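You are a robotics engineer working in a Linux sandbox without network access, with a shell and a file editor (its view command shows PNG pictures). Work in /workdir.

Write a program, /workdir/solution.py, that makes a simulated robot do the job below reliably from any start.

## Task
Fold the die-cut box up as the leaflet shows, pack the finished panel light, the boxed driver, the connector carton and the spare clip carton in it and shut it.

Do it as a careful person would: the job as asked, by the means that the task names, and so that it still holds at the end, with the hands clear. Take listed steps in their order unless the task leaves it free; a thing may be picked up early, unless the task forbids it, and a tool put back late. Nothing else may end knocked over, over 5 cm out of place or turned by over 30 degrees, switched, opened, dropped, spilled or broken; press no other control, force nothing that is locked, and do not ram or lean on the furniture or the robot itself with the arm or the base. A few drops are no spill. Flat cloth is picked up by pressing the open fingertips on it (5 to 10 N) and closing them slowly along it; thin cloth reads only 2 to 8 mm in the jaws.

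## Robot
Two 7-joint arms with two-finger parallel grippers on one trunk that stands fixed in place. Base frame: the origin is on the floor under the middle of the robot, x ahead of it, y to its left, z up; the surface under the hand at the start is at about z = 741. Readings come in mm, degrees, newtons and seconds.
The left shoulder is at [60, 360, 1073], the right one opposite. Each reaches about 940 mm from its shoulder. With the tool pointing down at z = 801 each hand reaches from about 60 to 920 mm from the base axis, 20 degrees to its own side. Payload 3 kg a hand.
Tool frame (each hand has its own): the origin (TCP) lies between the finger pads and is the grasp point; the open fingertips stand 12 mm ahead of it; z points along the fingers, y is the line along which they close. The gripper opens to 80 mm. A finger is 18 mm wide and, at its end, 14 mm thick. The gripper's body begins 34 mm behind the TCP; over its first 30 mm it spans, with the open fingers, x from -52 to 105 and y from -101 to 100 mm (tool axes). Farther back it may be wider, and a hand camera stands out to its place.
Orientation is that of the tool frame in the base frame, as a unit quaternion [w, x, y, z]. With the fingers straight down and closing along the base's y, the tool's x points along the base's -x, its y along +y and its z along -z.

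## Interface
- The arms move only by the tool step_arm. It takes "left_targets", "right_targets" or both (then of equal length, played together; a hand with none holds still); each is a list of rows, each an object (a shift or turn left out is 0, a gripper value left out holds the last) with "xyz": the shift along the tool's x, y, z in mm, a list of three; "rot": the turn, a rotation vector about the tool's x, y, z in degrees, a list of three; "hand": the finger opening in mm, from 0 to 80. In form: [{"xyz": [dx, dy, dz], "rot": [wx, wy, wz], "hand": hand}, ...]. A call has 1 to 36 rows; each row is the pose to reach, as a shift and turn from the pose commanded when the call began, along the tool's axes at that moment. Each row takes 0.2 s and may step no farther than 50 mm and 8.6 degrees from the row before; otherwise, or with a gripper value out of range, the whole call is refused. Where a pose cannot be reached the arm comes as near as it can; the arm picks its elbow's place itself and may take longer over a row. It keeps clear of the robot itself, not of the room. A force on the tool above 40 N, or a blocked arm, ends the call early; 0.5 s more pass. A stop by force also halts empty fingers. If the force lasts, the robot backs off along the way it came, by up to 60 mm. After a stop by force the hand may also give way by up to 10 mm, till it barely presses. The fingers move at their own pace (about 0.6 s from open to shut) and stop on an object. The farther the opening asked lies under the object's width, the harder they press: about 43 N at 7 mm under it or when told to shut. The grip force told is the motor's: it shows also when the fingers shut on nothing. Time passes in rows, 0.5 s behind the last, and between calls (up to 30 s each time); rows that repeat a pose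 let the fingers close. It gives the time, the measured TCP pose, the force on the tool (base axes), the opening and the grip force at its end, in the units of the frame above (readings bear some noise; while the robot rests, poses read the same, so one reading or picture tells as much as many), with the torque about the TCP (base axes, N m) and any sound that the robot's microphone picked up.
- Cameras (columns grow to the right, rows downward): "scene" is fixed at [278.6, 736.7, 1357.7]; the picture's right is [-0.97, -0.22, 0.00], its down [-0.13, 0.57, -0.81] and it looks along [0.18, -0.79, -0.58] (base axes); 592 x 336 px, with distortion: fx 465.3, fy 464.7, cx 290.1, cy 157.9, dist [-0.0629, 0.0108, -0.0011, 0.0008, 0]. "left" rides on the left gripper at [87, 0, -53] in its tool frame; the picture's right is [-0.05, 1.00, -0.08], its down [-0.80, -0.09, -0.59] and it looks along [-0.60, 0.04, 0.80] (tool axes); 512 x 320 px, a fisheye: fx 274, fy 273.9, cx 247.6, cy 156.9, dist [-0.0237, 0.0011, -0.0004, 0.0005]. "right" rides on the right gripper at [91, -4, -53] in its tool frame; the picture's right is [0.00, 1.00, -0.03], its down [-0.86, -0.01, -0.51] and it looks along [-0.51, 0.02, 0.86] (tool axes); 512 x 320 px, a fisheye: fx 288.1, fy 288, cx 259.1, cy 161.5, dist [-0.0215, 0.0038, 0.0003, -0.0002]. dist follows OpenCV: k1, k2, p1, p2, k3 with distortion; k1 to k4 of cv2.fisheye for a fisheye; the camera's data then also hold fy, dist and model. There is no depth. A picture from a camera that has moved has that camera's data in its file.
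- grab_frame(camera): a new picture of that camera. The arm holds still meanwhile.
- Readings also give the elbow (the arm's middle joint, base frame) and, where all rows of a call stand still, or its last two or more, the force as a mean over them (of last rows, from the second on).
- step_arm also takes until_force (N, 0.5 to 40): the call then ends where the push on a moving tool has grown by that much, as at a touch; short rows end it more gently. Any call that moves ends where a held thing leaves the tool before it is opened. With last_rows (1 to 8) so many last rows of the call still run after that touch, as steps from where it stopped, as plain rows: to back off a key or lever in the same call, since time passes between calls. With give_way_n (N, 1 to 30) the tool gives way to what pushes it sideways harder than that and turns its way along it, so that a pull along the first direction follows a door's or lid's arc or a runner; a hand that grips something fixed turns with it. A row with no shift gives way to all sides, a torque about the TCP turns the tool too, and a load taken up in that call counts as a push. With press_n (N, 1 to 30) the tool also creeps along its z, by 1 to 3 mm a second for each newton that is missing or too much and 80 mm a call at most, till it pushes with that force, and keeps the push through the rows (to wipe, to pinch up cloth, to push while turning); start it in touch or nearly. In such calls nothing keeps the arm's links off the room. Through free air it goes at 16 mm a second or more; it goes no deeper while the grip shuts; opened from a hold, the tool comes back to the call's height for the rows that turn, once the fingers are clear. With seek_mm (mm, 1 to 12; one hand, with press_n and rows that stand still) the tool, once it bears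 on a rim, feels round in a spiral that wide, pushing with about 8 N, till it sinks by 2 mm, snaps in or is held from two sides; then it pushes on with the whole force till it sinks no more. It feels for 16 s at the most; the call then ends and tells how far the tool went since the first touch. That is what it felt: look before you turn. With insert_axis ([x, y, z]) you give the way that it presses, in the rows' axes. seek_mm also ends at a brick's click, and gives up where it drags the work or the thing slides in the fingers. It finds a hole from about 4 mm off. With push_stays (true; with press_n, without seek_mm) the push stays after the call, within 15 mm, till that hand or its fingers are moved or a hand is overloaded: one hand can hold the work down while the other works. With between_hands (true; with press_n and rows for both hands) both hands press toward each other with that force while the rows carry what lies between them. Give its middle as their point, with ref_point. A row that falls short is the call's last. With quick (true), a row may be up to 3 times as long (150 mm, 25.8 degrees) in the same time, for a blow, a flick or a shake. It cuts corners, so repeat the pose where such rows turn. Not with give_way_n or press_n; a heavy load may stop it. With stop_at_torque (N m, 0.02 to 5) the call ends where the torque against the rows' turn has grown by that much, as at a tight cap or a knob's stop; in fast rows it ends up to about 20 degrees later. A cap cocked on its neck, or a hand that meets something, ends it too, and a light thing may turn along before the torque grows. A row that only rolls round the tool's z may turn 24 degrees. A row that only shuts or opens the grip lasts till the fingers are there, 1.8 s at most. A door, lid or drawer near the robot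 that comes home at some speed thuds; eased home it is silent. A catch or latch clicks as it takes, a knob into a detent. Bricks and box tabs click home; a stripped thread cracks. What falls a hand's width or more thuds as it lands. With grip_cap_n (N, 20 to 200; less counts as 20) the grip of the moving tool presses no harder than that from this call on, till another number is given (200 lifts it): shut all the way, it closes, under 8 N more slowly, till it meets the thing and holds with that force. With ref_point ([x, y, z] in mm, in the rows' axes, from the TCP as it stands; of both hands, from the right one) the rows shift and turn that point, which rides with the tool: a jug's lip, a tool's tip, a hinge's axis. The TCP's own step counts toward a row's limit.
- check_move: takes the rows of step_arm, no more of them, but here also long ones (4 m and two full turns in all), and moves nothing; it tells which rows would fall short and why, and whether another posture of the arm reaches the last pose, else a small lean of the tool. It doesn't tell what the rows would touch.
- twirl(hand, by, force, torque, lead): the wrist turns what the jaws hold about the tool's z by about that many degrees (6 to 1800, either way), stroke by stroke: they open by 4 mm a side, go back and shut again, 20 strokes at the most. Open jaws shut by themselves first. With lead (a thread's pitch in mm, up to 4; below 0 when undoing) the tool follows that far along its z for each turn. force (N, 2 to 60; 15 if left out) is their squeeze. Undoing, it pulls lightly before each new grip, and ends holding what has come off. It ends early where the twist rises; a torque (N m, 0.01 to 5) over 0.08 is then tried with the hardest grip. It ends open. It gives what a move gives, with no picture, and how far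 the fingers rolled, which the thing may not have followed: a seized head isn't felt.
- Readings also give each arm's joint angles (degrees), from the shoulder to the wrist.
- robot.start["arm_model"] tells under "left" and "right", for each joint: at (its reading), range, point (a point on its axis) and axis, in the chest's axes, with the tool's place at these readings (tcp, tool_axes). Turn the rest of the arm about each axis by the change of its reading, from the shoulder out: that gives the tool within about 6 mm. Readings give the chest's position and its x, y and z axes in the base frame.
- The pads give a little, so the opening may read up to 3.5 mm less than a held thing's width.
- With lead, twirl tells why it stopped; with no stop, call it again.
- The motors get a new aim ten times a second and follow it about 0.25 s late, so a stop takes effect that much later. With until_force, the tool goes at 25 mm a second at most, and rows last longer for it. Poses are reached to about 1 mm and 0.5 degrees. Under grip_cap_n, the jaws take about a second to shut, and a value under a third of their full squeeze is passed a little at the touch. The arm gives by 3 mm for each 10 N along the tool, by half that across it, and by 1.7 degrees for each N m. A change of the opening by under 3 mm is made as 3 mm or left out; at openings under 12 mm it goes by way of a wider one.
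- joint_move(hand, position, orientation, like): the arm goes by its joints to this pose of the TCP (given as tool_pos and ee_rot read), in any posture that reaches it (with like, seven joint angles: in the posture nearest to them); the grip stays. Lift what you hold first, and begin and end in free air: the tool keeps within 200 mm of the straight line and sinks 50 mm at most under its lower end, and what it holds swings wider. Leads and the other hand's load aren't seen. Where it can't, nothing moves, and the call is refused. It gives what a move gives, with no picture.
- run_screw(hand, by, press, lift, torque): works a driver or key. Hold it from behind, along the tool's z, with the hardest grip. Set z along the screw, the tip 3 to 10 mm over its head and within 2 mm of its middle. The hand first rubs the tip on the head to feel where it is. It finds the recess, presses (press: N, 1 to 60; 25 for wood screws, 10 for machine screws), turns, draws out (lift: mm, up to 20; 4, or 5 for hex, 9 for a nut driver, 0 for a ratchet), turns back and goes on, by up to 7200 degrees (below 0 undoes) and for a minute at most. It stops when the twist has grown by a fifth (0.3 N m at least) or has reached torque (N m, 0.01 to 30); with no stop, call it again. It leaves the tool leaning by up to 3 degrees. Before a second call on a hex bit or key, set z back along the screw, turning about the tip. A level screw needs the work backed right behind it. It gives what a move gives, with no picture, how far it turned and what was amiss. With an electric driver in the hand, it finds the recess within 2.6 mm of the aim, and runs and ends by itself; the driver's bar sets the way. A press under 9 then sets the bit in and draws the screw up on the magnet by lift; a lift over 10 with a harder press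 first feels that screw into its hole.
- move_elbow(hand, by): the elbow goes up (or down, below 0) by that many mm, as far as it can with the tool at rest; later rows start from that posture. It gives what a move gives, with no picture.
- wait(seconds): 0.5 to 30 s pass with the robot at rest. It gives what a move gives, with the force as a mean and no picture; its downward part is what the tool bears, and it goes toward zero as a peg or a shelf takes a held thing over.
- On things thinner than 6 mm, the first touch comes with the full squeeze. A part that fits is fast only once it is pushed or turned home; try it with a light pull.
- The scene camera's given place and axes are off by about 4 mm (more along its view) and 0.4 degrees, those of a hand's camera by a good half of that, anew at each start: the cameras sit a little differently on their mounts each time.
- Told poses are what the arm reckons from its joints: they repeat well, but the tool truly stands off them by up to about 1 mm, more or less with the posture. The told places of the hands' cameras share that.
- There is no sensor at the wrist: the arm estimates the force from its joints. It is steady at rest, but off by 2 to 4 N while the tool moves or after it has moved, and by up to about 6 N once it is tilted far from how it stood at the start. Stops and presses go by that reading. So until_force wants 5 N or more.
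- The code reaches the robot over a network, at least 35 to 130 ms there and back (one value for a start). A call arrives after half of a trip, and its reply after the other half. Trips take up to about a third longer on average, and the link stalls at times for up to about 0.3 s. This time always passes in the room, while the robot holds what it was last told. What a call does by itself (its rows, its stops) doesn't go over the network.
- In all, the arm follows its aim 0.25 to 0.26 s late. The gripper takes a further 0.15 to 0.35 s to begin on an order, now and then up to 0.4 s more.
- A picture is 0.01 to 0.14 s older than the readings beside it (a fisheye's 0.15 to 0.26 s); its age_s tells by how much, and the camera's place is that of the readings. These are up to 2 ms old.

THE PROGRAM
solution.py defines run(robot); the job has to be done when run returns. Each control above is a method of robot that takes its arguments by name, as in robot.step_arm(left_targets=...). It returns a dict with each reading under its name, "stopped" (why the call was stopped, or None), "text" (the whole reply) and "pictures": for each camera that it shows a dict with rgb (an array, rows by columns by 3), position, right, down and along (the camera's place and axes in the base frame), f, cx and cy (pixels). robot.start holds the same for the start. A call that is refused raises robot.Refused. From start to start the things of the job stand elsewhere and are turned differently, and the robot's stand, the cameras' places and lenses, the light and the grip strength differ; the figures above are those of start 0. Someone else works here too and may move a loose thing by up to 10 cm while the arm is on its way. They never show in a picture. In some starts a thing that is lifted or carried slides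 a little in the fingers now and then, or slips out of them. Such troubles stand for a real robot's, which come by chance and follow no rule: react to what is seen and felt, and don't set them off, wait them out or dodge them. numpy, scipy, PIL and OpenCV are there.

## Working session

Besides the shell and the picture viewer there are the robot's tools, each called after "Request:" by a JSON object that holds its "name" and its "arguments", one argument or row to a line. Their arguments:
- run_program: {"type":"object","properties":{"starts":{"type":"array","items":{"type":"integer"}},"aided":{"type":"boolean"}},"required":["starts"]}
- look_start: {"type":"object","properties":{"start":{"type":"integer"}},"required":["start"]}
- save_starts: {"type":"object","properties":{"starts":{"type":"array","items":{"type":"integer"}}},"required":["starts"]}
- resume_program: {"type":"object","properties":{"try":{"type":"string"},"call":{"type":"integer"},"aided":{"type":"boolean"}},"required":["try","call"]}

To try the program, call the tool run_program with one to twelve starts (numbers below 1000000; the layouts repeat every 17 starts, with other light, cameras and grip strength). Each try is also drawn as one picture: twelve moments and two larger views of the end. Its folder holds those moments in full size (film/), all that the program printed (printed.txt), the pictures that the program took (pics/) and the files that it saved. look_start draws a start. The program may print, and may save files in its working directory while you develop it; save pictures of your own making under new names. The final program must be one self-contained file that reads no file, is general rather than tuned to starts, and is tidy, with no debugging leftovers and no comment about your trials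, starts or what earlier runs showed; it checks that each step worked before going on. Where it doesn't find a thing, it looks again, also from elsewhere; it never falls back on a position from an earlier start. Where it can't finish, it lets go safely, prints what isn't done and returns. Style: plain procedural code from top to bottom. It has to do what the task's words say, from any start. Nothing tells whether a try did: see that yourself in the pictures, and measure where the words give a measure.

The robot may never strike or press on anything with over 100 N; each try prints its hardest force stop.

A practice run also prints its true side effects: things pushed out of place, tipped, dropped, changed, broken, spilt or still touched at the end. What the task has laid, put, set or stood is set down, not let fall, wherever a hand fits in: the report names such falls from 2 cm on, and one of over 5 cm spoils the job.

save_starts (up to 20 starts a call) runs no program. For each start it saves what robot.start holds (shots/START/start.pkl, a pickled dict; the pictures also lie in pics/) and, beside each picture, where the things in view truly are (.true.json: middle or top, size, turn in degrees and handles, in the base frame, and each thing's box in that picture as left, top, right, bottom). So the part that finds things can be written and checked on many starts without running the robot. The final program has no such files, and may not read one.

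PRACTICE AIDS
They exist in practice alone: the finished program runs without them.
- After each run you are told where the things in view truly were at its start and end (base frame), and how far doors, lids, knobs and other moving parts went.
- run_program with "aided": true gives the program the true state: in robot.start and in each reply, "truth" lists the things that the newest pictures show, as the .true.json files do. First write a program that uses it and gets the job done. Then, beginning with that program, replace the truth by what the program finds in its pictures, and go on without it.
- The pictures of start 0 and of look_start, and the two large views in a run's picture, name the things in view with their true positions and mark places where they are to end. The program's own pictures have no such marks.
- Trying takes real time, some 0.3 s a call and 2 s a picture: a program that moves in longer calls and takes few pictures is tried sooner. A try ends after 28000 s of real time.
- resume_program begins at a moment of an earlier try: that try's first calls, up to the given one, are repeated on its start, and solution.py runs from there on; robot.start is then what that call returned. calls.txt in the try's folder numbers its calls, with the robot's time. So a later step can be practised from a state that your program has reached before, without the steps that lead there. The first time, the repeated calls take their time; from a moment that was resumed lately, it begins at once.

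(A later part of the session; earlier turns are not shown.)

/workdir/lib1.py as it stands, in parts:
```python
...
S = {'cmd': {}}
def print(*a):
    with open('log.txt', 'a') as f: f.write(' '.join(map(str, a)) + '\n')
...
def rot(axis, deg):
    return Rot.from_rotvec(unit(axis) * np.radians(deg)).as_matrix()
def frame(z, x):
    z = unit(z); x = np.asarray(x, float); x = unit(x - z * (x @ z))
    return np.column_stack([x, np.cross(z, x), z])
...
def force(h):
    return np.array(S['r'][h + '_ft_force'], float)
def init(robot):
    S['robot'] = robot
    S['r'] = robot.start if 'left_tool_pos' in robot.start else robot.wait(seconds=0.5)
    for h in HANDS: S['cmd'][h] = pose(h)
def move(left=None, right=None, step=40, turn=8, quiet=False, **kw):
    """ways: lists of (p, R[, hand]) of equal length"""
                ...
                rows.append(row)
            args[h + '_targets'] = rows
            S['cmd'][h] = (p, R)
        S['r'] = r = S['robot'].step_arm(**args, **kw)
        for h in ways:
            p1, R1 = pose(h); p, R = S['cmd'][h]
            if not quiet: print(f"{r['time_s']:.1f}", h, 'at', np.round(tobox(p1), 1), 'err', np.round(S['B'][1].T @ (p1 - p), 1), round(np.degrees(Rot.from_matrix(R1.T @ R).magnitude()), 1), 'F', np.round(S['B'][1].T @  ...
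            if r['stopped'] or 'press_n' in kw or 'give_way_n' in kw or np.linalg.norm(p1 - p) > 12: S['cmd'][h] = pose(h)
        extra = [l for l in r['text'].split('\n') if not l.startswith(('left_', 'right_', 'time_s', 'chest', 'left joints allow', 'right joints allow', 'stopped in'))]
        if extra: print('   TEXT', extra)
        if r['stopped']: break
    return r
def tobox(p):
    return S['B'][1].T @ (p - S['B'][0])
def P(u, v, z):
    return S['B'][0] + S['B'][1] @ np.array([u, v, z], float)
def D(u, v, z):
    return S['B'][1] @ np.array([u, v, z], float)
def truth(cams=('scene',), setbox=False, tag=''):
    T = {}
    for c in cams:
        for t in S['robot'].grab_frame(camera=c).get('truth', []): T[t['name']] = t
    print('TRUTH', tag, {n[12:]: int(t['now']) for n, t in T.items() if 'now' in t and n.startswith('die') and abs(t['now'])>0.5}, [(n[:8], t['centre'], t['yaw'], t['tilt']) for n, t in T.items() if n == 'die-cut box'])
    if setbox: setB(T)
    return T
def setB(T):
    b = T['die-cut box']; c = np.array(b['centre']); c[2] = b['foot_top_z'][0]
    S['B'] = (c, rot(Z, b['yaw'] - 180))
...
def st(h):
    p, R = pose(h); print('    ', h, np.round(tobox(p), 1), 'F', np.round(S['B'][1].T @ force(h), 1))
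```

Request:
{"name": "run_program", "arguments": {
  "starts": [0],
  "aided": true
}}

```text
start 0: the program ran to its end; ended at 34 s after 29 calls; force stops 1, the hardest at 40 N; side effects: pz box is still touched; picture: runs/006_start0/film.png
truly, at the start (base frame, mm): die-cut box middle [552.0, 45.0, 743.0], turned 166.0 degrees; finished panel light middle [522.0, 340.0, 830.0], turned -4.0 degrees; die-cut box inside top [551.0, 43.0, 744.0], turned 166.0 degrees; boxed driver middle [542.0, -375.0, 752.0], turned 158.0 degrees; connector carton middle [326.0, -329.0, 751.0], turned 51.0 degrees; spare clip carton middle [408.0, -363.0, 751.0], turned -94.0 degrees; spring clip middle [594.0, 330.0, 829.0], turned to -0.0 degrees (shut 0.0, open 140.0); die-cut box front wall middle [581.0, 166.0, 743.0], turned to -0.0 degrees (shut 90.0, open 0.0); die-cut box wall top middle [588.0, 195.0, 743.0], turned to -0.0 degrees (shut 90.0, open 0.0); die-cut box lid flap middle [468.0, -303.0, 743.0], turned to 0.0 degrees (shut 90.0, open 0.0); die-cut box left front ear middle [723.0, 131.0, 743.0], turned to 0.0 degrees (shut 90.0, open 0.0); die-cut box inner wall middle [595.0, 223.0, 743.0], turned to -0.0 degrees (shut 90.0, open 0.0); die-cut box lid middle [495.0, -192.0, 743.0], turned to 0.0 degrees (shut 90.0, open 0.0); die-cut box left side middle [694.0, 11.0, 743.0], turned to 0.0 degrees (shut 90.0, open 0.0); die-cut box right lid wing middle [362.0, -163.0, 743.0], turned to 0.0 degrees (shut 90.0, open 0.0); spring clip middle [449.0, 339.0, 829.0], turned to -0.0 degrees (shut 0.0, open 140.0)
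truly, at the end (base frame, mm): die-cut box middle [562.0, 43.0, 743.0], turned 167.0 degrees; finished panel light middle [522.0, 340.0, 830.0], turned -4.0 degrees; die-cut box inside top [561.0, 41.0, 744.0], turned 167.0 degrees; connector carton middle [326.0, -329.0, 751.0], turned 51.0 degrees; spare clip carton middle [408.0, -363.0, 751.0], turned -94.0 degrees; die-cut box front wall middle [590.0, 164.0, 743.0], turned to 0.0 degrees (shut 90.0, open 0.0); die-cut box wall top middle [597.0, 193.0, 743.0], turned to -0.0 degrees (shut 90.0, open 0.0); die-cut box right side middle [419.0, 76.0, 743.0], turned to 0.2 degrees (shut 90.0, open 0.0); die-cut box right back ear middle [391.0, -44.0, 743.0], turned to 0.0 degrees (shut 90.0, open 0.0); die-cut box inner wall middle [604.0, 222.0, 743.0], turned to -0.0 degrees (shut 90.0, open 0.0); die-cut box right front ear middle [448.0, 197.0, 743.0], turned to 0.0 degrees (shut 90.0, open 0.0); die-cut box left front ear middle [732.0, 130.0, 743.0], turned to 0.0 degrees (shut 90.0, open 0.0); die-cut box back wall middle [533.0, -78.0, 743.0], turned to -0.0 degrees (shut 90.0, open 0.0); die-cut box left side middle [704.0, 9.0, 743.0], turned to 0.1 degrees (shut 90.0, open 0.0); die-cut box right lid wing middle [373.0, -166.0, 743.0], turned to 0.0 degrees (shut 90.0, open 0.0); spring clip middle [594.0, 330.0, 829.0], turned to -0.0 degrees (shut 0.0, open 140.0)
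truly, parts that move: spring clip turns from 0 (shut) to 140 (open) degrees: -0 at the start, -0 to -0 on the way, -0 at the end; die-cut box front wall turns from 90 (shut) to 0 (open) degrees: -0 at the start, -0 to -0 on the way, 0 at the end; die-cut box wall top turns from 90 (shut) to 0 (open) degrees: -0 at the start, -0 to -0 on the way, -0 at the end; die-cut box lid flap turns from 90 (shut) to 0 (open) degrees: 0 at the start, 0 to 0 on the way, 0 at the end; die-cut box left front ear turns from 90 (shut) to 0 (open) degrees: 0 at the start, 0 to 0 on the way, 0 at the end; die-cut box inner wall turns from 90 (shut) to 0 (open) degrees: -0 at the start, -0 to -0 on the way, -0 at the end; die-cut box lid turns from 90 (shut) to 0 (open) degrees: 0 at the start, 0 to 0 on the way, 0 at the end; die-cut box left side turns from 90 (shut) to 0 (open) degrees: 0 at the start, 0 to 0.1 on the way, 0.1 at the end
```

```bash
cd /workdir; d=$(ls -d runs/* | tail -1); cat $d/log.txt | sed 's/ w [0-9.]* q.*\]//'
```

```text
3.2 left at [ -0.4  79.8 100.5] err [-0.4 -0.2  0.5] 0.1 F [-0.3  0.4  0.7] 
3.2 right at [-139.5  -49.7  114.3] err [-0.7  0.3 -0.1] 0.2 F [-2.  -2.3 -0.8] 
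4.5 left at [-0.2 80.1 19.5] err [-0.2  0.1 -0.5] 0.2 F [-0.7 -0.7  0.5] 
4.5 right at [-139.1  -50.2   24.3] err [-0.3 -0.2 -0.1] 0.2 F [-2.6 -1.2 -2. ] 
6.6 left at [ 0.2 80.3 15.3] err [ 0.2  0.3 -4.7] 0.3 F [-9.8  3.1 25.8] 
7.8 right at [-138.6  -50.2   15.1] err [ 0.2 -0.2  8.7] 0.1 F [-2.4 -1.1 -1.4] stopped in row 1 (right hand): the force on the tool passed its limit 
   TEXT ['stops so far: 1, the hardest at 40 N']
     left [ 0.3 80.3 15.4] F [-2.   0.5  0.9]
9.0 right at [-138.6  -50.1   15. ] err [-0.   0.1  0.4] 0.0 F [-2.4 -1.7  1.2] 
   TEXT ['stops so far: 1, the hardest at 40 N']
9.9 right at [-136.2  -50.3   14.7] err [-1.6 -0.   0.1] 0.2 F [-5.  -2.1  1.3] 
   TEXT ['stops so far: 1, the hardest at 40 N']
     left [ 0.  80.4 15.5] F [-1.4  0.7 -0.4]
10.9 right at [-133.2  -50.1   14.9] err [-0.6  0.1  0.3] 0.0 F [-2.7 -1.5  0.7] 
   TEXT ['stops so far: 1, the hardest at 40 N']
     left [ 0.2 80.3 15.5] F [-1.4  0.7 -0.7]
11.9 right at [-132.3  -49.7   14.8] err [-1.7  0.5  0.2] 0.2 F [-5.7 -2.6  1.4] 
   TEXT ['stops so far: 1, the hardest at 40 N']
     left [ 0.2 80.3 15.5] F [-1.1  0.9 -0.7]
12.8 right at [-129.   -50.4   15. ] err [-0.4 -0.2  0.4] 0.0 F [-4.  -1.7 -0.1] 
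   TEXT ['stops so far: 1, the hardest at 40 N']
     left [ 0.3 80.3 15.5] F [-1.   0.9 -0.7]
13.8 right at [-127.7  -50.4   15.2] err [-1.2 -0.2  0.6] 0.2 F [-5.4 -2.   1.3] 
   TEXT ['stops so far: 1, the hardest at 40 N']
     left [ 0.2 80.3 15.5] F [-1.   0.7 -0.7]
14.7 right at [-125.9  -50.7   14.9] err [-1.3 -0.4  0.3] 0.2 F [-6.3 -2.4  1.9] 
   TEXT ['stops so far: 1, the hardest at 40 N']
     left [ 0.  80.4 15.5] F [-1.4  0.8 -0.3]
15.7 right at [-123.2  -50.6   14.8] err [-0.6 -0.4  0.2] 0.0 F [-4.4 -2.1  0.3] 
   TEXT ['stops so far: 1, the hardest at 40 N']
     left [ 0.3 80.3 15.5] F [-1.   1.  -0.6]
TRUTH  {} [('die-cut ', [561.0, 43.0, 743.0], 167.0, 0)]
16.9 right at [-123.2  -50.2   17.5] err [-0.6  0.   0.1] 0.2 F [-2.3 -1.  -0.8] 
   TEXT ['stops so far: 1, the hardest at 40 N']
TRUTH  {} [('die-cut ', [562.0, 43.0, 743.0], 167.0, 0)]
18.1 right at [-122.7  -50.9   19.9] err [-0.4 -0.7 -0.2] 0.2 F [-2.1 -0.2 -0.6] 
   TEXT ['stops so far: 1, the hardest at 40 N']
TRUTH  {} [('die-cut ', [562.0, 43.0, 743.0], 167.0, 0)]
19.3 right at [-122.2  -51.    23.8] err [-0.5 -0.8 -0. ] 0.2 F [-2.5 -0.4 -0.8] 
   TEXT ['stops so far: 1, the hardest at 40 N']
TRUTH  {} [('die-cut ', [562.0, 43.0, 743.0], 167.0, 0)]
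20.5 right at [-119.9  -50.3   32.8] err [-0.5 -0.1  0.1] 0.2 F [-2.4  0.   0.4] 
   TEXT ['stops so far: 1, the hardest at 40 N']
TRUTH  {} [('die-cut ', [562.0, 43.0, 743.0], 167.0, 0)]
21.3 right at [-120.   -50.5   32.6] err [-12.9  -0.2 -19.5] 0.2 F [-2.4  0.   0.4] 
   TEXT ['right hand out of reach, approached as far as the arm can: row 1 (row 1: the arm would meet the other arm; short by 8.0 mm and 0.0 degrees)', 'stops so far: 1, the hardest at 40 N']
TRUTH  {} [('die-cut ', [562.0, 43.0, 743.0], 167.0, 0)]
22.1 right at [-120.   -50.5   32.6] err [-32.3  -0.2 -31.8] 0.2 F [-2.4  0.   0.4] 
   TEXT ['right hand out of reach, approached as far as the arm can: row 1 (row 1: the arm would meet the other arm; short by 31.0 mm and 0.0 degrees)', 'stops so far: 1, the hardest at 40 N']
TRUTH  {} [('die-cut ', [562.0, 43.0, 743.0], 167.0, 0)]
23.1 right at [-129.8  -51.3   72.3] err [ 0.2 -0.8 -0.3] 0.1 F [-0.6 -2.3 -1.2] 
   TEXT ['stops so far: 1, the hardest at 40 N']
TRUTH  {} [('die-cut ', [562.0, 43.0, 743.0], 167.0, 0)]
TRUTH  {} [('die-cut ', [562.0, 43.0, 743.0], 167.0, 0)]
```

```bash
cd /workdir; sed -i "s/'stopped in'))\]/'stopped in', 'stops so far'))]/" lib1.py; cat > m.py <<'E'

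def run(robot):
    init(robot)
    setB({t['name']: t for t in robot.start['truth']})
    S['B'] = (S['B'][0], rot(Z, -13.57))
    RL = frame(-Z, D(0, 1, 0))
    RR = rot(D(0, 1, 0), -3.5) @ frame(-Z, D(0, -1, 0))
    def tip(p, R):   # leading bottom edge of the outer finger at p
        s = np.sign(R[:, 1] @ D(1, 0, 0))
        return p + R[:, 1] * s * 40 - R[:, 2] * 12
    move(left=[(P(-30, 125, 100), RL, 80)], right=[(tip(P(-178, -70, 100), RR), RR, 80)])
    move(left=[(P(-30, 125, 19), RL, 80)], right=[(tip(P(-178, -70, 5), RR), RR, 80)])
    move(right=[(tip(P(-178, -70, -4), RR), RR, 80)], until_force=5, step=1.5)
    move(left=[S['cmd']['left']] * 8, press_n=20, push_stays=True)
    p, R = S['cmd']['right']
    for du in (3, 5, 6, 7, 8, 9, 10):
        move(right=[(p - 0.0 * Z + D(du, 0, 0), R)] * 2); st('left')
        if force('right') @ D(1, 0, 0) < -8: break
    p, R = S['cmd']['right']
    truth(('right',))
    for a0, a1 in ((0, 5), (5, 10), (10, 20), (20, 45), (45, 70)):
        move(right=[(p + D(53 * (1 - np.cos(np.radians(a))), 0, 53 * np.sin(np.radians(a))), R) for a in np.linspace(a0, a1, 4)[1:]])
        truth(('right',))
    p, R = S['cmd']['right']
    move(right=[(p + D(-10, 0, 40), R)])
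    truth(('right',))
    S['r'] = robot.wait(seconds=10)
    truth(('right',))
E
cat lib1.py m.py > solution.py
```

```text
(no output)
```

Request:
{"name": "run_program", "arguments": {
  "starts": [0],
  "aided": true
}}

```text
start 0: the program ran to its end; ended at 31 s after 26 calls; force stops 1, the hardest at 40 N; side effects: none; picture: runs/007_start0/film.png
truly, at the start (base frame, mm): die-cut box middle [552.0, 45.0, 743.0], turned 166.0 degrees; finished panel light middle [522.0, 340.0, 830.0], turned -4.0 degrees; die-cut box inside top [551.0, 43.0, 744.0], turned 166.0 degrees; boxed driver middle [542.0, -375.0, 752.0], turned 158.0 degrees; connector carton middle [326.0, -329.0, 751.0], turned 51.0 degrees; spare clip carton middle [408.0, -363.0, 751.0], turned -94.0 degrees; spring clip middle [594.0, 330.0, 829.0], turned to -0.0 degrees (shut 0.0, open 140.0); die-cut box front wall middle [581.0, 166.0, 743.0], turned to -0.0 degrees (shut 90.0, open 0.0); die-cut box wall top middle [588.0, 195.0, 743.0], turned to -0.0 degrees (shut 90.0, open 0.0); die-cut box lid flap middle [468.0, -303.0, 743.0], turned to 0.0 degrees (shut 90.0, open 0.0); die-cut box left front ear middle [723.0, 131.0, 743.0], turned to 0.0 degrees (shut 90.0, open 0.0); die-cut box inner wall middle [595.0, 223.0, 743.0], turned to -0.0 degrees (shut 90.0, open 0.0); die-cut box lid middle [495.0, -192.0, 743.0], turned to 0.0 degrees (shut 90.0, open 0.0); die-cut box left side middle [694.0, 11.0, 743.0], turned to 0.0 degrees (shut 90.0, open 0.0); die-cut box right lid wing middle [362.0, -163.0, 743.0], turned to 0.0 degrees (shut 90.0, open 0.0); spring clip middle [449.0, 339.0, 829.0], turned to -0.0 degrees (shut 0.0, open 140.0)
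truly, at the end (base frame, mm): die-cut box middle [556.0, 44.0, 743.0], turned 166.0 degrees; finished panel light middle [522.0, 340.0, 830.0], turned -4.0 degrees; die-cut box inside top [556.0, 42.0, 744.0], turned 166.0 degrees; connector carton middle [326.0, -329.0, 751.0], turned 51.0 degrees; spare clip carton middle [408.0, -363.0, 751.0], turned -94.0 degrees; die-cut box front wall middle [586.0, 165.0, 743.0], turned to -0.0 degrees (shut 90.0, open 0.0); die-cut box wall top middle [593.0, 194.0, 743.0], turned to 0.2 degrees (shut 90.0, open 0.0); die-cut box inner wall middle [600.0, 222.0, 743.0], turned to -0.0 degrees (shut 90.0, open 0.0); die-cut box right front ear middle [444.0, 198.0, 743.0], turned to 0.0 degrees (shut 90.0, open 0.0); die-cut box right back ear middle [386.0, -42.0, 743.0], turned to 0.0 degrees (shut 90.0, open 0.0); die-cut box right side middle [414.0, 78.0, 743.0], turned to 0.0 degrees (shut 90.0, open 0.0); die-cut box back wall middle [527.0, -77.0, 743.0], turned to 0.0 degrees (shut 90.0, open 0.0); spring clip middle [594.0, 330.0, 829.0], turned to -0.0 degrees (shut 0.0, open 140.0); die-cut box left front ear middle [727.0, 130.0, 743.0], turned to 0.0 degrees (shut 90.0, open 0.0); die-cut box right lid wing middle [366.0, -164.0, 743.0], turned to 0.0 degrees (shut 90.0, open 0.0); spring clip middle [449.0, 339.0, 829.0], turned to -0.0 degrees (shut 0.0, open 140.0)
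truly, parts that move: spring clip turns from 0 (shut) to 140 (open) degrees: -0 at the start, -0 to -0 on the way, -0 at the end; die-cut box front wall turns from 90 (shut) to 0 (open) degrees: -0 at the start, -0 to -0 on the way, -0 at the end; die-cut box wall top turns from 90 (shut) to 0 (open) degrees: -0 at the start, -0 to 0.2 on the way, 0.2 at the end; die-cut box lid flap turns from 90 (shut) to 0 (open) degrees: 0 at the start, 0 to 0 on the way, 0 at the end; die-cut box left front ear turns from 90 (shut) to 0 (open) degrees: 0 at the start, 0 to 0 on the way, 0 at the end; die-cut box inner wall turns from 90 (shut) to 0 (open) degrees: -0 at the start, -0 to -0 on the way, -0 at the end; die-cut box lid turns from 90 (shut) to 0 (open) degrees: 0 at the start, 0 to 0 on the way, 0 at the end; die-cut box left side turns from 90 (shut) to 0 (open) degrees: 0 at the start, 0 to 0 on the way, 0 at the end
```

```bash
cd /workdir; d=$(ls -d runs/* | tail -1); cat $d/log.txt | sed 's/ w [0-9.]* q.*\]//'
```

```text
3.2 left at [-30.4 124.6 100.5] err [-0.4 -0.4  0.5] 0.5 F [0.1 0.5 1. ] 
3.2 right at [-139.   -69.4  114.5] err [-0.2  0.6  0.1] 0.3 F [-2.  -2.1 -0.5] 
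4.3 left at [-29.8 125.   19.5] err [0.2 0.  0.5] 0.1 F [-0.9 -0.9  0.9] 
4.3 right at [-138.6  -69.6   19.8] err [0.2 0.4 0.4] 0.2 F [-2.6 -1.2 -1.7] 
5.8 right at [-138.7  -69.5   15.2] err [0.1 0.5 4.8] 0.1 F [-2.  -1.2 -0.7] stopped in row 5 (right hand): the force on the tool changed by as muc
6.8 left at [-30.1 124.7  15.5] err [-0.1 -0.3 -3.5] 0.1 F [-0.9 -0.5  1.1] stopped in row 3 (left hand): the force on the tool passed its limit a
7.7 right at [-136.   -69.6   15.1] err [-0.3 -0.2 -0.1] 0.0 F [-3.8 -2.6  0.5] 
     left [-29.9 124.9  15.6] F [-1.  -0.4  1. ]
8.7 right at [-133.5  -69.6   15.1] err [ 0.2 -0.1 -0.1] 0.2 F [-2.5 -1.8  0. ] 
     left [-30.  124.8  15.6] F [-1.2 -0.5  0.9]
9.6 right at [-132.9  -69.1   15.2] err [-0.2  0.4  0. ] 0.0 F [-2.9 -1.7  0.2] 
     left [-30.  124.8  15.6] F [-1.  -0.5  0.9]
10.6 right at [-131.4  -69.9   15.2] err [ 0.3 -0.4  0. ] 0.2 F [-2.8 -1.7  0. ] 
     left [-30.  124.8  15.6] F [-1.1 -0.4  1.1]
11.5 right at [-130.6  -69.2   15.3] err [0.1 0.3 0.1] 0.0 F [-2.7 -1.5 -0.1] 
     left [-30.  124.8  15.6] F [-1.  -0.4  0.9]
12.5 right at [-129.6  -69.6   15.2] err [ 0.1 -0.2  0. ] 0.2 F [-2.6 -1.7 -0.3] 
     left [-30.  124.8  15.6] F [-1.1 -0.6  1. ]
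13.4 right at [-128.6  -69.2   15.4] err [0.1 0.3 0.2] 0.0 F [-2.2 -1.9 -0.6] 
     left [-30.  124.8  15.6] F [-1.1 -0.5  1. ]
TRUTH  {} [('die-cut ', [556.0, 44.0, 743.0], 166.0, 0)]
14.7 right at [-128.6  -69.1   19.2] err [-0.1  0.4 -0.6] 0.2 F [-1.4 -2.1 -1.3] 
TRUTH  {} [('die-cut ', [556.0, 44.0, 743.0], 166.0, 0)]
15.8 right at [-128.1  -69.8   23.6] err [-0.2 -0.3 -0.8] 0.2 F [-1.3 -1.3 -0.7] 
TRUTH  {} [('die-cut ', [556.0, 44.0, 743.0], 166.0, 0)]
17.1 right at [-125.8  -69.5   32.9] err [-0.3  0.  -0.4] 0.2 F [-0.2 -2.2 -1.6] 
TRUTH  {} [('die-cut ', [556.0, 44.0, 743.0], 166.0, 0)]
18.3 right at [-112.4  -69.6   52.3] err [ 0.7 -0.1 -0.4] 0.2 F [-1.3 -0.9 -1.4] 
TRUTH  {} [('die-cut ', [556.0, 44.0, 743.0], 166.0, 0)]
19.5 right at [-93.7 -69.6  65.1] err [ 0.1 -0.1  0.1] 0.2 F [-1.8 -0.6 -0.6] 
TRUTH  {} [('die-cut ', [556.0, 44.0, 743.0], 166.0, 0)]
20.6 right at [-104.   -69.3  104.5] err [-0.2  0.1 -0.5] 0.2 F [-1.7 -0.3  0.6] 
TRUTH  {} [('die-cut ', [556.0, 44.0, 743.0], 166.0, 0)]
TRUTH  {} [('die-cut ', [556.0, 44.0, 743.0], 166.0, 0)]
```

```bash
cd /workdir
python3 - <<'E'
s=open('m.py').read()
s=s.replace("    move(left=[S['cmd']['left']] * 8, press_n=20","    move(left=[(P(-30, 125, 10), RL, 80)], until_force=5, step=1.5)\n    move(left=[S['cmd']['left']] * 8, press_n=20")
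open('m.py','w').write(s)
E
cat lib1.py m.py > solution.py
```

```text
(no output)
```

Request:
{"name": "run_program", "arguments": {
  "starts": [0,17],
  "aided": true
}}

```text
start 0: the program ran to its end; ended at 34 s after 27 calls; force stops 0; side effects: pz box front is still touched; picture: runs/008_start0/film.png
truly, at the start (base frame, mm): die-cut box middle [552.0, 45.0, 743.0], turned 166.0 degrees; finished panel light middle [522.0, 340.0, 830.0], turned -4.0 degrees; die-cut box inside top [551.0, 43.0, 744.0], turned 166.0 degrees; boxed driver middle [542.0, -375.0, 752.0], turned 158.0 degrees; connector carton middle [326.0, -329.0, 751.0], turned 51.0 degrees; spare clip carton middle [408.0, -363.0, 751.0], turned -94.0 degrees; spring clip middle [594.0, 330.0, 829.0], turned to -0.0 degrees (shut 0.0, open 140.0); die-cut box front wall middle [581.0, 166.0, 743.0], turned to -0.0 degrees (shut 90.0, open 0.0); die-cut box wall top middle [588.0, 195.0, 743.0], turned to -0.0 degrees (shut 90.0, open 0.0); die-cut box lid flap middle [468.0, -303.0, 743.0], turned to 0.0 degrees (shut 90.0, open 0.0); die-cut box left front ear middle [723.0, 131.0, 743.0], turned to 0.0 degrees (shut 90.0, open 0.0); die-cut box inner wall middle [595.0, 223.0, 743.0], turned to -0.0 degrees (shut 90.0, open 0.0); die-cut box lid middle [495.0, -192.0, 743.0], turned to 0.0 degrees (shut 90.0, open 0.0); die-cut box left side middle [694.0, 11.0, 743.0], turned to 0.0 degrees (shut 90.0, open 0.0); die-cut box right lid wing middle [362.0, -163.0, 743.0], turned to 0.0 degrees (shut 90.0, open 0.0); spring clip middle [449.0, 339.0, 829.0], turned to -0.0 degrees (shut 0.0, open 140.0)
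truly, at the end (base frame, mm): die-cut box middle [555.0, 44.0, 743.0], turned 167.0 degrees; finished panel light middle [522.0, 340.0, 830.0], turned -4.0 degrees; die-cut box inside top [554.0, 43.0, 744.0], turned 167.0 degrees; connector carton middle [326.0, -329.0, 751.0], turned 51.0 degrees; spare clip carton middle [408.0, -363.0, 751.0], turned -94.0 degrees; die-cut box front wall middle [583.0, 165.0, 743.0], turned to 0.0 degrees (shut 90.0, open 0.0); die-cut box wall top middle [590.0, 195.0, 743.0], turned to 0.1 degrees (shut 90.0, open 0.0); die-cut box inner wall middle [596.0, 223.0, 743.0], turned to -0.0 degrees (shut 90.0, open 0.0); die-cut box right front ear middle [441.0, 198.0, 743.0], turned to 0.2 degrees (shut 90.0, open 0.0); die-cut box right back ear middle [384.0, -43.0, 744.0], turned to -0.0 degrees (shut 90.0, open 0.0); die-cut box right side middle [412.0, 78.0, 743.0], turned to 1.3 degrees (shut 90.0, open 0.0); die-cut box back wall middle [526.0, -77.0, 743.0], turned to -0.1 degrees (shut 90.0, open 0.0); die-cut box left front ear middle [725.0, 132.0, 743.0], turned to 0.3 degrees (shut 90.0, open 0.0); spring clip middle [594.0, 330.0, 829.0], turned to -0.0 degrees (shut 0.0, open 140.0); die-cut box right lid wing middle [366.0, -165.0, 743.0], turned to 0.0 degrees (shut 90.0, open 0.0); spring clip middle [449.0, 339.0, 829.0], turned to -0.0 degrees (shut 0.0, open 140.0)
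truly, parts that move: spring clip turns from 0 (shut) to 140 (open) degrees: -0 at the start, -0 to -0 on the way, -0 at the end; die-cut box front wall turns from 90 (shut) to 0 (open) degrees: -0 at the start, -0 to -0 on the way, 0 at the end; die-cut box wall top turns from 90 (shut) to 0 (open) degrees: -0 at the start, -0 to 0.1 on the way, 0.1 at the end; die-cut box lid flap turns from 90 (shut) to 0 (open) degrees: 0 at the start, 0 to 0 on the way, 0 at the end; die-cut box left front ear turns from 90 (shut) to 0 (open) degrees: 0 at the start, 0 to 0.3 on the way, 0.3 at the end; die-cut box inner wall turns from 90 (shut) to 0 (open) degrees: -0 at the start, -0 to -0 on the way, -0 at the end; die-cut box lid turns from 90 (shut) to 0 (open) degrees: 0 at the start, 0 to 0 on the way, 0 at the end; die-cut box left side turns from 90 (shut) to 0 (open) degrees: 0 at the start, 0 to 0 on the way, 0 at the end

start 17: the program ran to its end; ended at 34 s after 27 calls; force stops 0; side effects: pz box front is still touched; picture: runs/008_start17/film.png
truly, at the start (base frame, mm): die-cut box middle [552.0, 45.0, 751.0], turned 166.0 degrees; finished panel light middle [522.0, 340.0, 838.0], turned -4.0 degrees; die-cut box inside top [551.0, 43.0, 753.0], turned 166.0 degrees; boxed driver middle [542.0, -375.0, 761.0], turned 158.0 degrees; connector carton middle [326.0, -329.0, 760.0], turned 51.0 degrees; spare clip carton middle [408.0, -363.0, 760.0], turned -94.0 degrees; die-cut box front wall middle [581.0, 166.0, 751.0], turned to -0.0 degrees (shut 90.0, open 0.0); die-cut box wall top middle [588.0, 195.0, 751.0], turned to -0.0 degrees (shut 90.0, open 0.0); spring clip middle [594.0, 330.0, 838.0], turned to -0.0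 degrees (shut 0.0, open 140.0); die-cut box inner wall middle [595.0, 223.0, 751.0], turned to -0.0 degrees (shut 90.0, open 0.0); die-cut box left front ear middle [723.0, 131.0, 751.0], turned to 0.0 degrees (shut 90.0, open 0.0); die-cut box lid flap middle [468.0, -303.0, 751.0], turned to 0.0 degrees (shut 90.0, open 0.0); die-cut box left side middle [694.0, 11.0, 751.0], turned to 0.0 degrees (shut 90.0, open 0.0); die-cut box lid middle [495.0, -192.0, 751.0], turned to 0.0 degrees (shut 90.0, open 0.0); die-cut box right lid wing middle [362.0, -163.0, 751.0], turned to 0.0 degrees (shut 90.0, open 0.0); die-cut box right front ear middle [439.0, 199.0, 751.0], turned to 0.0 degrees (shut 90.0, open 0.0)
truly, at the end (base frame, mm): die-cut box middle [554.0, 44.0, 751.0], turned 167.0 degrees; finished panel light middle [522.0, 340.0, 838.0], turned -4.0 degrees; die-cut box inside top [554.0, 43.0, 753.0], turned 167.0 degrees; boxed driver middle [542.0, -375.0, 761.0], turned 158.0 degrees; connector carton middle [326.0, -329.0, 760.0], turned 51.0 degrees; spare clip carton middle [408.0, -363.0, 760.0], turned -94.0 degrees; die-cut box front wall middle [583.0, 165.0, 751.0], turned to 0.0 degrees (shut 90.0, open 0.0); die-cut box wall top middle [590.0, 195.0, 751.0], turned to 0.1 degrees (shut 90.0, open 0.0); die-cut box inner wall middle [596.0, 223.0, 751.0], turned to -0.0 degrees (shut 90.0, open 0.0); die-cut box right front ear middle [441.0, 198.0, 752.0], turned to 0.6 degrees (shut 90.0, open 0.0); die-cut box right back ear middle [384.0, -42.0, 752.0], turned to 0.0 degrees (shut 90.0, open 0.0); die-cut box right side middle [412.0, 78.0, 752.0], turned to 1.1 degrees (shut 90.0, open 0.0); die-cut box back wall middle [526.0, -77.0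, 751.0], turned to -0.1 degrees (shut 90.0, open 0.0); die-cut box left front ear middle [725.0, 131.0, 751.0], turned to 0.8 degrees (shut 90.0, open 0.0); spring clip middle [594.0, 330.0, 838.0], turned to -0.0 degrees (shut 0.0, open 140.0); die-cut box right lid wing middle [366.0, -165.0, 751.0], turned to 0.0 degrees (shut 90.0, open 0.0)
truly, parts that move: die-cut box front wall turns from 90 (shut) to 0 (open) degrees: -0 at the start, -0 to 0.5 on the way, 0 at the end; die-cut box wall top turns from 90 (shut) to 0 (open) degrees: -0 at the start, -0 to 0.1 on the way, 0.1 at the end; spring clip turns from 0 (shut) to 140 (open) degrees: -0 at the start, -0 to -0 on the way, -0 at the end; die-cut box inner wall turns from 90 (shut) to 0 (open) degrees: -0 at the start, -0 to -0 on the way, -0 at the end; die-cut box left front ear turns from 90 (shut) to 0 (open) degrees: 0 at the start, 0 to 0.8 on the way, 0.8 at the end; die-cut box lid flap turns from 90 (shut) to 0 (open) degrees: 0 at the start, 0 to 0 on the way, 0 at the end; die-cut box left side turns from 90 (shut) to 0 (open) degrees: 0 at the start, 0 to 0 on the way, 0 at the end; die-cut box lid turns from 90 (shut) to 0 (open) degrees: 0 at the start, 0 to 0 on the way, 0 at the end
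```

```bash
cd /workdir; d=$(ls -d runs/* | tail -2|head -1); cat $d/log.txt | sed 's/ w [0-9.]* q.*\]//' | tail -n +5
```

```text
5.8 right at [-138.6  -69.6   15.3] err [0.2 0.4 4.9] 0.1 F [-2.1 -1.5 -0.1] stopped in row 5 (right hand): the force on the tool changed by as muc
7.1 left at [-30.4 124.6  15.6] err [-0.4 -0.4  5.6] 0.1 F [-0.8 -0.9  0.7] stopped in row 4 (left hand): the force on the tool changed by as much
9.3 left at [-30.4 124.6  15.3] err [ 0.   0.  -0.3] 0.2 F [-7.9  0.  19.9] 
10.2 right at [-135.8  -69.    15.6] err [-0.2  0.6  0.3] 0.2 F [-2.  -1.2 -0.8] 
     left [-30.4 124.6  15.3] F [-7.8  0.2 19.9]
11.2 right at [-133.9  -69.3   15.2] err [-0.2  0.2 -0.1] 0.0 F [-1.9 -1.4 -1.2] 
     left [-30.3 124.7  15.3] F [-7.7  0.1 19.9]
12.1 right at [-133.   -69.9   15.6] err [-0.4 -0.3  0.3] 0.2 F [-3.4 -0.9 -1.6] 
     left [-30.3 124.6  15.3] F [-7.4 -0.1 19.8]
13.2 right at [-132.9  -69.8   15.6] err [-1.3 -0.3  0.3] 0.1 F [-4.6 -2.3 -1.7] 
     left [-30.2 124.6  15.3] F [-7.5  0.1 19.7]
14.2 right at [-131.8  -70.1   15.6] err [-1.2 -0.5  0.3] 0.1 F [-5.2 -2.  -1.7] 
     left [-29.7 124.5  15.2] F [-5.4  0.2 19. ]
15.1 right at [-131.3  -70.2   15.5] err [-1.7 -0.6  0.2] 0.2 F [-6.1 -2.  -1.6] 
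     left [-29.4 124.6  15.2] F [-4.7  0.2 18.9]
16.1 right at [-130.2  -70.2   15.2] err [-1.5 -0.6 -0.1] 0.2 F [-6.1 -3.6 -0.7] 
     left [-29.  124.8  15.4] F [-3.4  0.1 18.4]
TRUTH  {} [('die-cut ', [554.0, 45.0, 743.0], 167.0, 0)]
17.3 right at [-127.9  -69.2   20. ] err [0.5 0.3 0.1] 0.2 F [-1.4 -1.8 -1.5] 
TRUTH  {'right side': 1} [('die-cut ', [555.0, 44.0, 743.0], 167.0, 0)]
18.5 right at [-127.4  -69.7   24.2] err [ 0.4 -0.2 -0.3] 0.2 F [-1.7 -2.2 -1.4] 
TRUTH  {'right side': 1} [('die-cut ', [555.0, 44.0, 743.0], 167.0, 0)]
19.7 right at [-125.8  -69.7   33.8] err [-0.3 -0.1  0.4] 0.2 F [-0.5 -1.5 -0.8] 
TRUTH  {'right side': 1} [('die-cut ', [555.0, 44.0, 743.0], 167.0, 0)]
20.9 right at [-113.6  -70.    52.8] err [-0.5 -0.4  0. ] 0.2 F [-0.6 -0.6  0.6] 
TRUTH  {'right side': 1} [('die-cut ', [555.0, 44.0, 743.0], 167.0, 0)]
22.1 right at [-93.6 -69.8  65.3] err [ 0.1 -0.2  0.2] 0.2 F [-1.6  0.5 -1. ] 
TRUTH  {'right side': 1} [('die-cut ', [555.0, 44.0, 743.0], 167.0, 0)]
23.3 right at [-104.5  -70.   104.7] err [-0.7 -0.4 -0.4] 0.2 F [ 0.1 -2.  -1.1] 
TRUTH  {'right side': 1} [('die-cut ', [555.0, 44.0, 743.0], 167.0, 0)]
TRUTH  {'right side': 1} [('die-cut ', [555.0, 44.0, 743.0], 167.0, 0)]
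```

```bash
cd /workdir; cat > m.py <<'E'

def run(robot):
    init(robot)
    setB({t['name']: t for t in robot.start['truth']})
    S['B'] = (S['B'][0], rot(Z, -13.57))
    RL = frame(-Z, D(0, 1, 0))
    RR = rot(D(0, 1, 0), -3.5) @ frame(-Z, D(0, -1, 0))
    def tip(p, R):   # leading bottom edge of the outer finger at p
        s = np.sign(R[:, 1] @ D(1, 0, 0))
        return p + R[:, 1] * s * 40 - R[:, 2] * 12
    move(left=[(P(-30, 125, 100), RL, 80)], right=[(tip(P(-178, -70, 100), RR), RR, 80)])
    move(left=[(P(-30, 125, 19), RL, 80)], right=[(tip(P(-178, -70, 5), RR), RR, 80)])
    move(right=[(tip(P(-178, -70, -4), RR), RR, 80)], until_force=5, step=1.5)
    move(left=[(P(-30, 125, 10), RL, 80)], until_force=5, step=1.5)
    move(left=[S['cmd']['left']] * 8, press_n=28, push_stays=True)
    p0, R = S['cmd']['right']
    for du in (12, 15, 18):
        move(right=[(p0 + D(du, 0, 0), R)] * 2, step=3); st('left')
        p, R = S['cmd']['right']
        ok = True
        for a0, a1 in ((0, 4), (4, 10), (10, 20), (20, 45), (45, 70)):
            move(right=[(p + D(53 * (1 - np.cos(np.radians(a))) + min(a, 10) * 0.2, 0, 53 * np.sin(np.radians(a))), R) for a in np.linspace(a0, a1, 4)[1:]])
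            T = truth(('right',))
            if a1 >= 10 and T['die-cut box right side']['now'] < 4: ok = False; break
        if ok: break
        move(right=[(p0 + 10 * Z, R), (p0 + 2 * Z, R), (p0 + Z, R), (p0, R)])
    p, R = S['cmd']['right']
    move(right=[(p + D(-10, 0, 40), R)])
    truth(('right',))
    S['r'] = robot.wait(seconds=10)
    truth(('right',))
E
cat lib1.py m.py > solution.py
```

```text
(no output)
```

Request:
{"name": "run_program", "arguments": {
  "starts": [0],
  "aided": true
}}

```text
start 0: the program ran to its end; ended at 43 s after 35 calls; force stops 0; side effects: pz box front is still touched; picture: runs/009_start0/film.png
truly, at the start (base frame, mm): die-cut box middle [552.0, 45.0, 743.0], turned 166.0 degrees; finished panel light middle [522.0, 340.0, 830.0], turned -4.0 degrees; die-cut box inside top [551.0, 43.0, 744.0], turned 166.0 degrees; boxed driver middle [542.0, -375.0, 752.0], turned 158.0 degrees; connector carton middle [326.0, -329.0, 751.0], turned 51.0 degrees; spare clip carton middle [408.0, -363.0, 751.0], turned -94.0 degrees; spring clip middle [594.0, 330.0, 829.0], turned to -0.0 degrees (shut 0.0, open 140.0); die-cut box front wall middle [581.0, 166.0, 743.0], turned to -0.0 degrees (shut 90.0, open 0.0); die-cut box wall top middle [588.0, 195.0, 743.0], turned to -0.0 degrees (shut 90.0, open 0.0); die-cut box lid flap middle [468.0, -303.0, 743.0], turned to 0.0 degrees (shut 90.0, open 0.0); die-cut box left front ear middle [723.0, 131.0, 743.0], turned to 0.0 degrees (shut 90.0, open 0.0); die-cut box inner wall middle [595.0, 223.0, 743.0], turned to -0.0 degrees (shut 90.0, open 0.0); die-cut box lid middle [495.0, -192.0, 743.0], turned to 0.0 degrees (shut 90.0, open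 0.0); die-cut box left side middle [694.0, 11.0, 743.0], turned to 0.0 degrees (shut 90.0, open 0.0); die-cut box right lid wing middle [362.0, -163.0, 743.0], turned to 0.0 degrees (shut 90.0, open 0.0); spring clip middle [449.0, 339.0, 829.0], turned to -0.0 degrees (shut 0.0, open 140.0)
truly, at the end (base frame, mm): die-cut box middle [561.0, 44.0, 743.0], turned 168.0 degrees; finished panel light middle [522.0, 340.0, 830.0], turned -4.0 degrees; die-cut box inside top [561.0, 42.0, 744.0], turned 168.0 degrees; connector carton middle [326.0, -329.0, 751.0], turned 51.0 degrees; die-cut box front wall middle [586.0, 166.0, 743.0], turned to -0.0 degrees (shut 90.0, open 0.0); die-cut box wall top middle [592.0, 195.0, 743.0], turned to 0.2 degrees (shut 90.0, open 0.0); die-cut box inner wall middle [598.0, 224.0, 743.0], turned to -0.0 degrees (shut 90.0, open 0.0); die-cut box right back ear middle [393.0, -47.0, 743.0], turned to -0.0 degrees (shut 90.0, open 0.0); die-cut box right side middle [418.0, 74.0, 743.0], turned to 0.0 degrees (shut 90.0, open 0.0); die-cut box right front ear middle [443.0, 195.0, 743.0], turned to 1.3 degrees (shut 90.0, open 0.0); die-cut box left front ear middle [729.0, 136.0, 743.0], turned to 1.2 degrees (shut 90.0, open 0.0); spring clip middle [594.0, 330.0, 829.0], turned to -0.0 degrees (shut 0.0, open 140.0); die-cut box back wall middle [536.0, -78.0, 743.0], turned to -0.0 degrees (shut 90.0, open 0.0); die-cut box right lid wing middle [378.0, -170.0, 743.0], turned to 0.0 degrees (shut 90.0, open 0.0); spring clip middle [449.0, 339.0, 829.0], turned to -0.0 degrees (shut 0.0, open 140.0); die-cut box left side middle [704.0, 15.0, 743.0], turned to 0.1 degrees (shut 90.0, open 0.0)
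truly, parts that move: spring clip turns from 0 (shut) to 140 (open) degrees: -0 at the start, -0 to -0 on the way, -0 at the end; die-cut box front wall turns from 90 (shut) to 0 (open) degrees: -0 at the start, -0 to 3.3 on the way, -0 at the end; die-cut box wall top turns from 90 (shut) to 0 (open) degrees: -0 at the start, -0 to 0.2 on the way, 0.2 at the end; die-cut box lid flap turns from 90 (shut) to 0 (open) degrees: 0 at the start, 0 to 0 on the way, 0 at the end; die-cut box left front ear turns from 90 (shut) to 0 (open) degrees: 0 at the start, 0 to 3.1 on the way, 1.2 at the end; die-cut box inner wall turns from 90 (shut) to 0 (open) degrees: -0 at the start, -0 to -0 on the way, -0 at the end; die-cut box lid turns from 90 (shut) to 0 (open) degrees: 0 at the start, 0 to 0 on the way, 0 at the end; die-cut box left side turns from 90 (shut) to 0 (open) degrees: 0 at the start, 0 to 0.1 on the way, 0.1 at the end
```

```bash
cd /workdir; d=$(ls -d runs/* | tail -1); cat $d/log.txt | sed 's/ w [0-9.]* q.*\]//' | tail -n +7
```

```text
9.4 left at [-29.6 124.8  15.2] err [ 0.1  0.  -0.3] 0.0 F [-12.1   0.1  29.7] 
11.0 right at [-130.3  -70.4   14.7] err [-3.6 -1.  -0.5] 0.5 F [-8.3 -3.4 -0.4] 
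     left [-28.  125.1  15.1] F [-4.8 -0.  26.1]
12.2 right at [-129.2  -71.    17.2] err [-3.5 -1.5 -1.7] 0.4 F [-7.9 -3.  -3. ] 
TRUTH  {'right side': 2} [('die-cut ', [555.0, 44.0, 743.0], 167.0, 0)]
13.5 right at [-127.4  -70.8   23.3] err [-3.5 -1.3 -1.1] 0.5 F [-6.7 -3.4 -3.5] 
TRUTH  {'front wall': 1, 'right side': 4, 'right front ear': 1, 'back wall': -1, 'left front ear': 1} [('die-cut ', [556.0, 44.0, 745.0], 167.0, 1)]
14.7 right at [-121.5  -69.1   33.8] err [0.  0.3 0.5] 0.2 F [-0.2 -1.4 -1.7] 
TRUTH  {'right side': 0, 'right front ear': 1, 'left front ear': 1} [('die-cut ', [557.0, 44.0, 743.0], 167.0, 0)]
16.1 right at [-138.9  -70.1   16. ] err [-0.3 -0.6  0.8] 0.2 F [-1.5  0.2  1.2] 
17.8 right at [-127.2  -69.8   14.8] err [-3.5 -0.3 -0.4] 0.5 F [-9.  -2.8  0.9] 
     left [-26.6 125.   15.1] F [-3.4  0.7 28. ]
19.0 right at [-126.   -70.4   17.3] err [-3.3 -1.  -1.6] 0.4 F [-8.8 -3.5 -0.8] 
TRUTH  {'right side': 2, 'right front ear': 1, 'left front ear': 1} [('die-cut ', [557.0, 44.0, 743.0], 167.0, 0)]
20.2 right at [-124.6  -70.7   22.9] err [-3.7 -1.2 -1.5] 0.5 F [-8.8 -2.5 -2. ] 
TRUTH  {'front wall': 1, 'right side': 5, 'right front ear': 1, 'back wall': -1, 'left front ear': 1} [('die-cut ', [559.0, 44.0, 745.0], 168.0, 1)]
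21.4 right at [-122.8  -70.3   32. ] err [-4.4 -0.8 -1.3] 0.4 F [-10.7  -2.1  -2.6] 
TRUTH  {'front wall': 3, 'right side': 8, 'right front ear': 2, 'back wall': -2, 'left front ear': 3} [('die-cut ', [560.0, 44.0, 748.0], 168.0, 3)]
22.6 right at [-106.5  -69.7   53.2] err [-0.4 -0.3  0.5] 0.2 F [-2.2 -0.5 -2.5] 
TRUTH  {'right front ear': 1, 'left front ear': 1} [('die-cut ', [560.0, 44.0, 743.0], 168.0, 0)]
24.2 right at [-138.9  -69.6   15.8] err [-0.3 -0.2  0.6] 0.2 F [-1.5  0.3 -1.6] 
26.2 right at [-123.7  -69.6   15.4] err [-3.1 -0.1  0.2] 0.4 F [-8.6 -0.  -2.3] 
     left [-25.3 125.3  15.1] F [ 1.   0.7 27.6]
27.3 right at [-123.1  -69.5   17.9] err [-3.4 -0.1 -1. ] 0.5 F [-10.6   0.6  -3.9] 
TRUTH  {'right side': 2, 'right front ear': 1, 'left front ear': 1} [('die-cut ', [560.0, 44.0, 743.0], 168.0, 0)]
28.6 right at [-122.8  -69.5   23. ] err [-5.   0.  -1.4] 0.6 F [-11.6  -0.5  -3.1] 
TRUTH  {'front wall': 0, 'right side': 5, 'right front ear': 1, 'back wall': -1, 'left front ear': 1} [('die-cut ', [560.0, 44.0, 744.0], 168.0, 1)]
29.8 right at [-115.5  -69.7   33.1] err [ 0.  -0.3 -0.2] 0.2 F [-1.5 -0.7 -1.5] 
TRUTH  {'right front ear': 1, 'left front ear': 1} [('die-cut ', [561.0, 44.0, 743.0], 168.0, 0)]
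31.2 right at [-139.1  -69.4   15.3] err [-0.4  0.1  0.1] 0.0 F [-1.1 -0.3 -1.2] 
32.1 right at [-149.2  -69.9   55. ] err [-0.5 -0.4 -0.2] 0.2 F [ 0.1  0.8 -2.3] 
TRUTH  {'right front ear': 1, 'left front ear': 1} [('die-cut ', [561.0, 44.0, 743.0], 168.0, 0)]
TRUTH  {'right front ear': 1, 'left front ear': 1} [('die-cut ', [561.0, 44.0, 743.0], 168.0, 0)]
```

```bash
cd /workdir; cat > m.py <<'E'

def run(robot):
    init(robot)
    setB({t['name']: t for t in robot.start['truth']})
    S['B'] = (S['B'][0], rot(Z, -13.57))
    RL = rot(D(-1, 0, 0), 10) @ frame(-Z, D(0, 1, 0))
    R0 = frame(-Z, D(-1, 0, 0))
    def tip(p, a):   # leading bottom edge at p, tool leaning outward by a
        R = rot(D(0, 1, 0), -a) @ R0
        return p + R[:, 0] * 9 - R[:, 2] * 12.4, R, 30
    V = -20
    move(left=[(P(60, 70, 100), RL, 80)], right=[tip(P(-178, V, 100), -2)])
    move(left=[(P(60, 70, 21), RL, 80)], right=[tip(P(-178, V, 5), -2)])
    move(right=[tip(P(-178, V, -4), -2)], until_force=5, step=1.5)
    move(left=[(P(60, 70, 10), RL, 80)], until_force=5, step=1.5)
    move(left=[S['cmd']['left']] * 8, press_n=22, push_stays=True)
    p0, R = S['cmd']['right']
    z0 = tobox(p0 - R[:, 0] * 9 + R[:, 2] * 12.4)[2]; print('z0', z0)
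    def arc(a, r, lean):
        return tip(P(-119.5 - r * np.cos(np.radians(a)), V, z0 + r * np.sin(np.radians(a))), lean)
    for r in (47, 44, 41):
        move(right=[arc(0, r, -2)], step=3); st('left')
        move(right=[arc(a, r - a * 0.1, -2 + a * 0.5) for a in np.arange(5, 46, 5)])
        T = truth(('right',))
        if T['die-cut box right side']['now'] > 20: break
        move(right=[(p0 + 10 * Z, R), (p0 + 2 * Z, R), (p0 + Z, R), (p0, R)])
    for top in (45, 70, 90, 105, 120, 135):
        move(right=[arc(a, 40, 20) for a in np.linspace(45, top, 8)])
        truth(('right',), tag='held')
        move(right=[arc(a, 40, 20) for a in np.linspace(top, 20, 8)])
        truth(('right',), tag='free')
        if top in (90, 135):
            S['r'] = robot.wait(seconds=20)
            truth(('right', 'scene'), tag='later')
E
cat lib1.py m.py > solution.py
```

```text
(no output)
```

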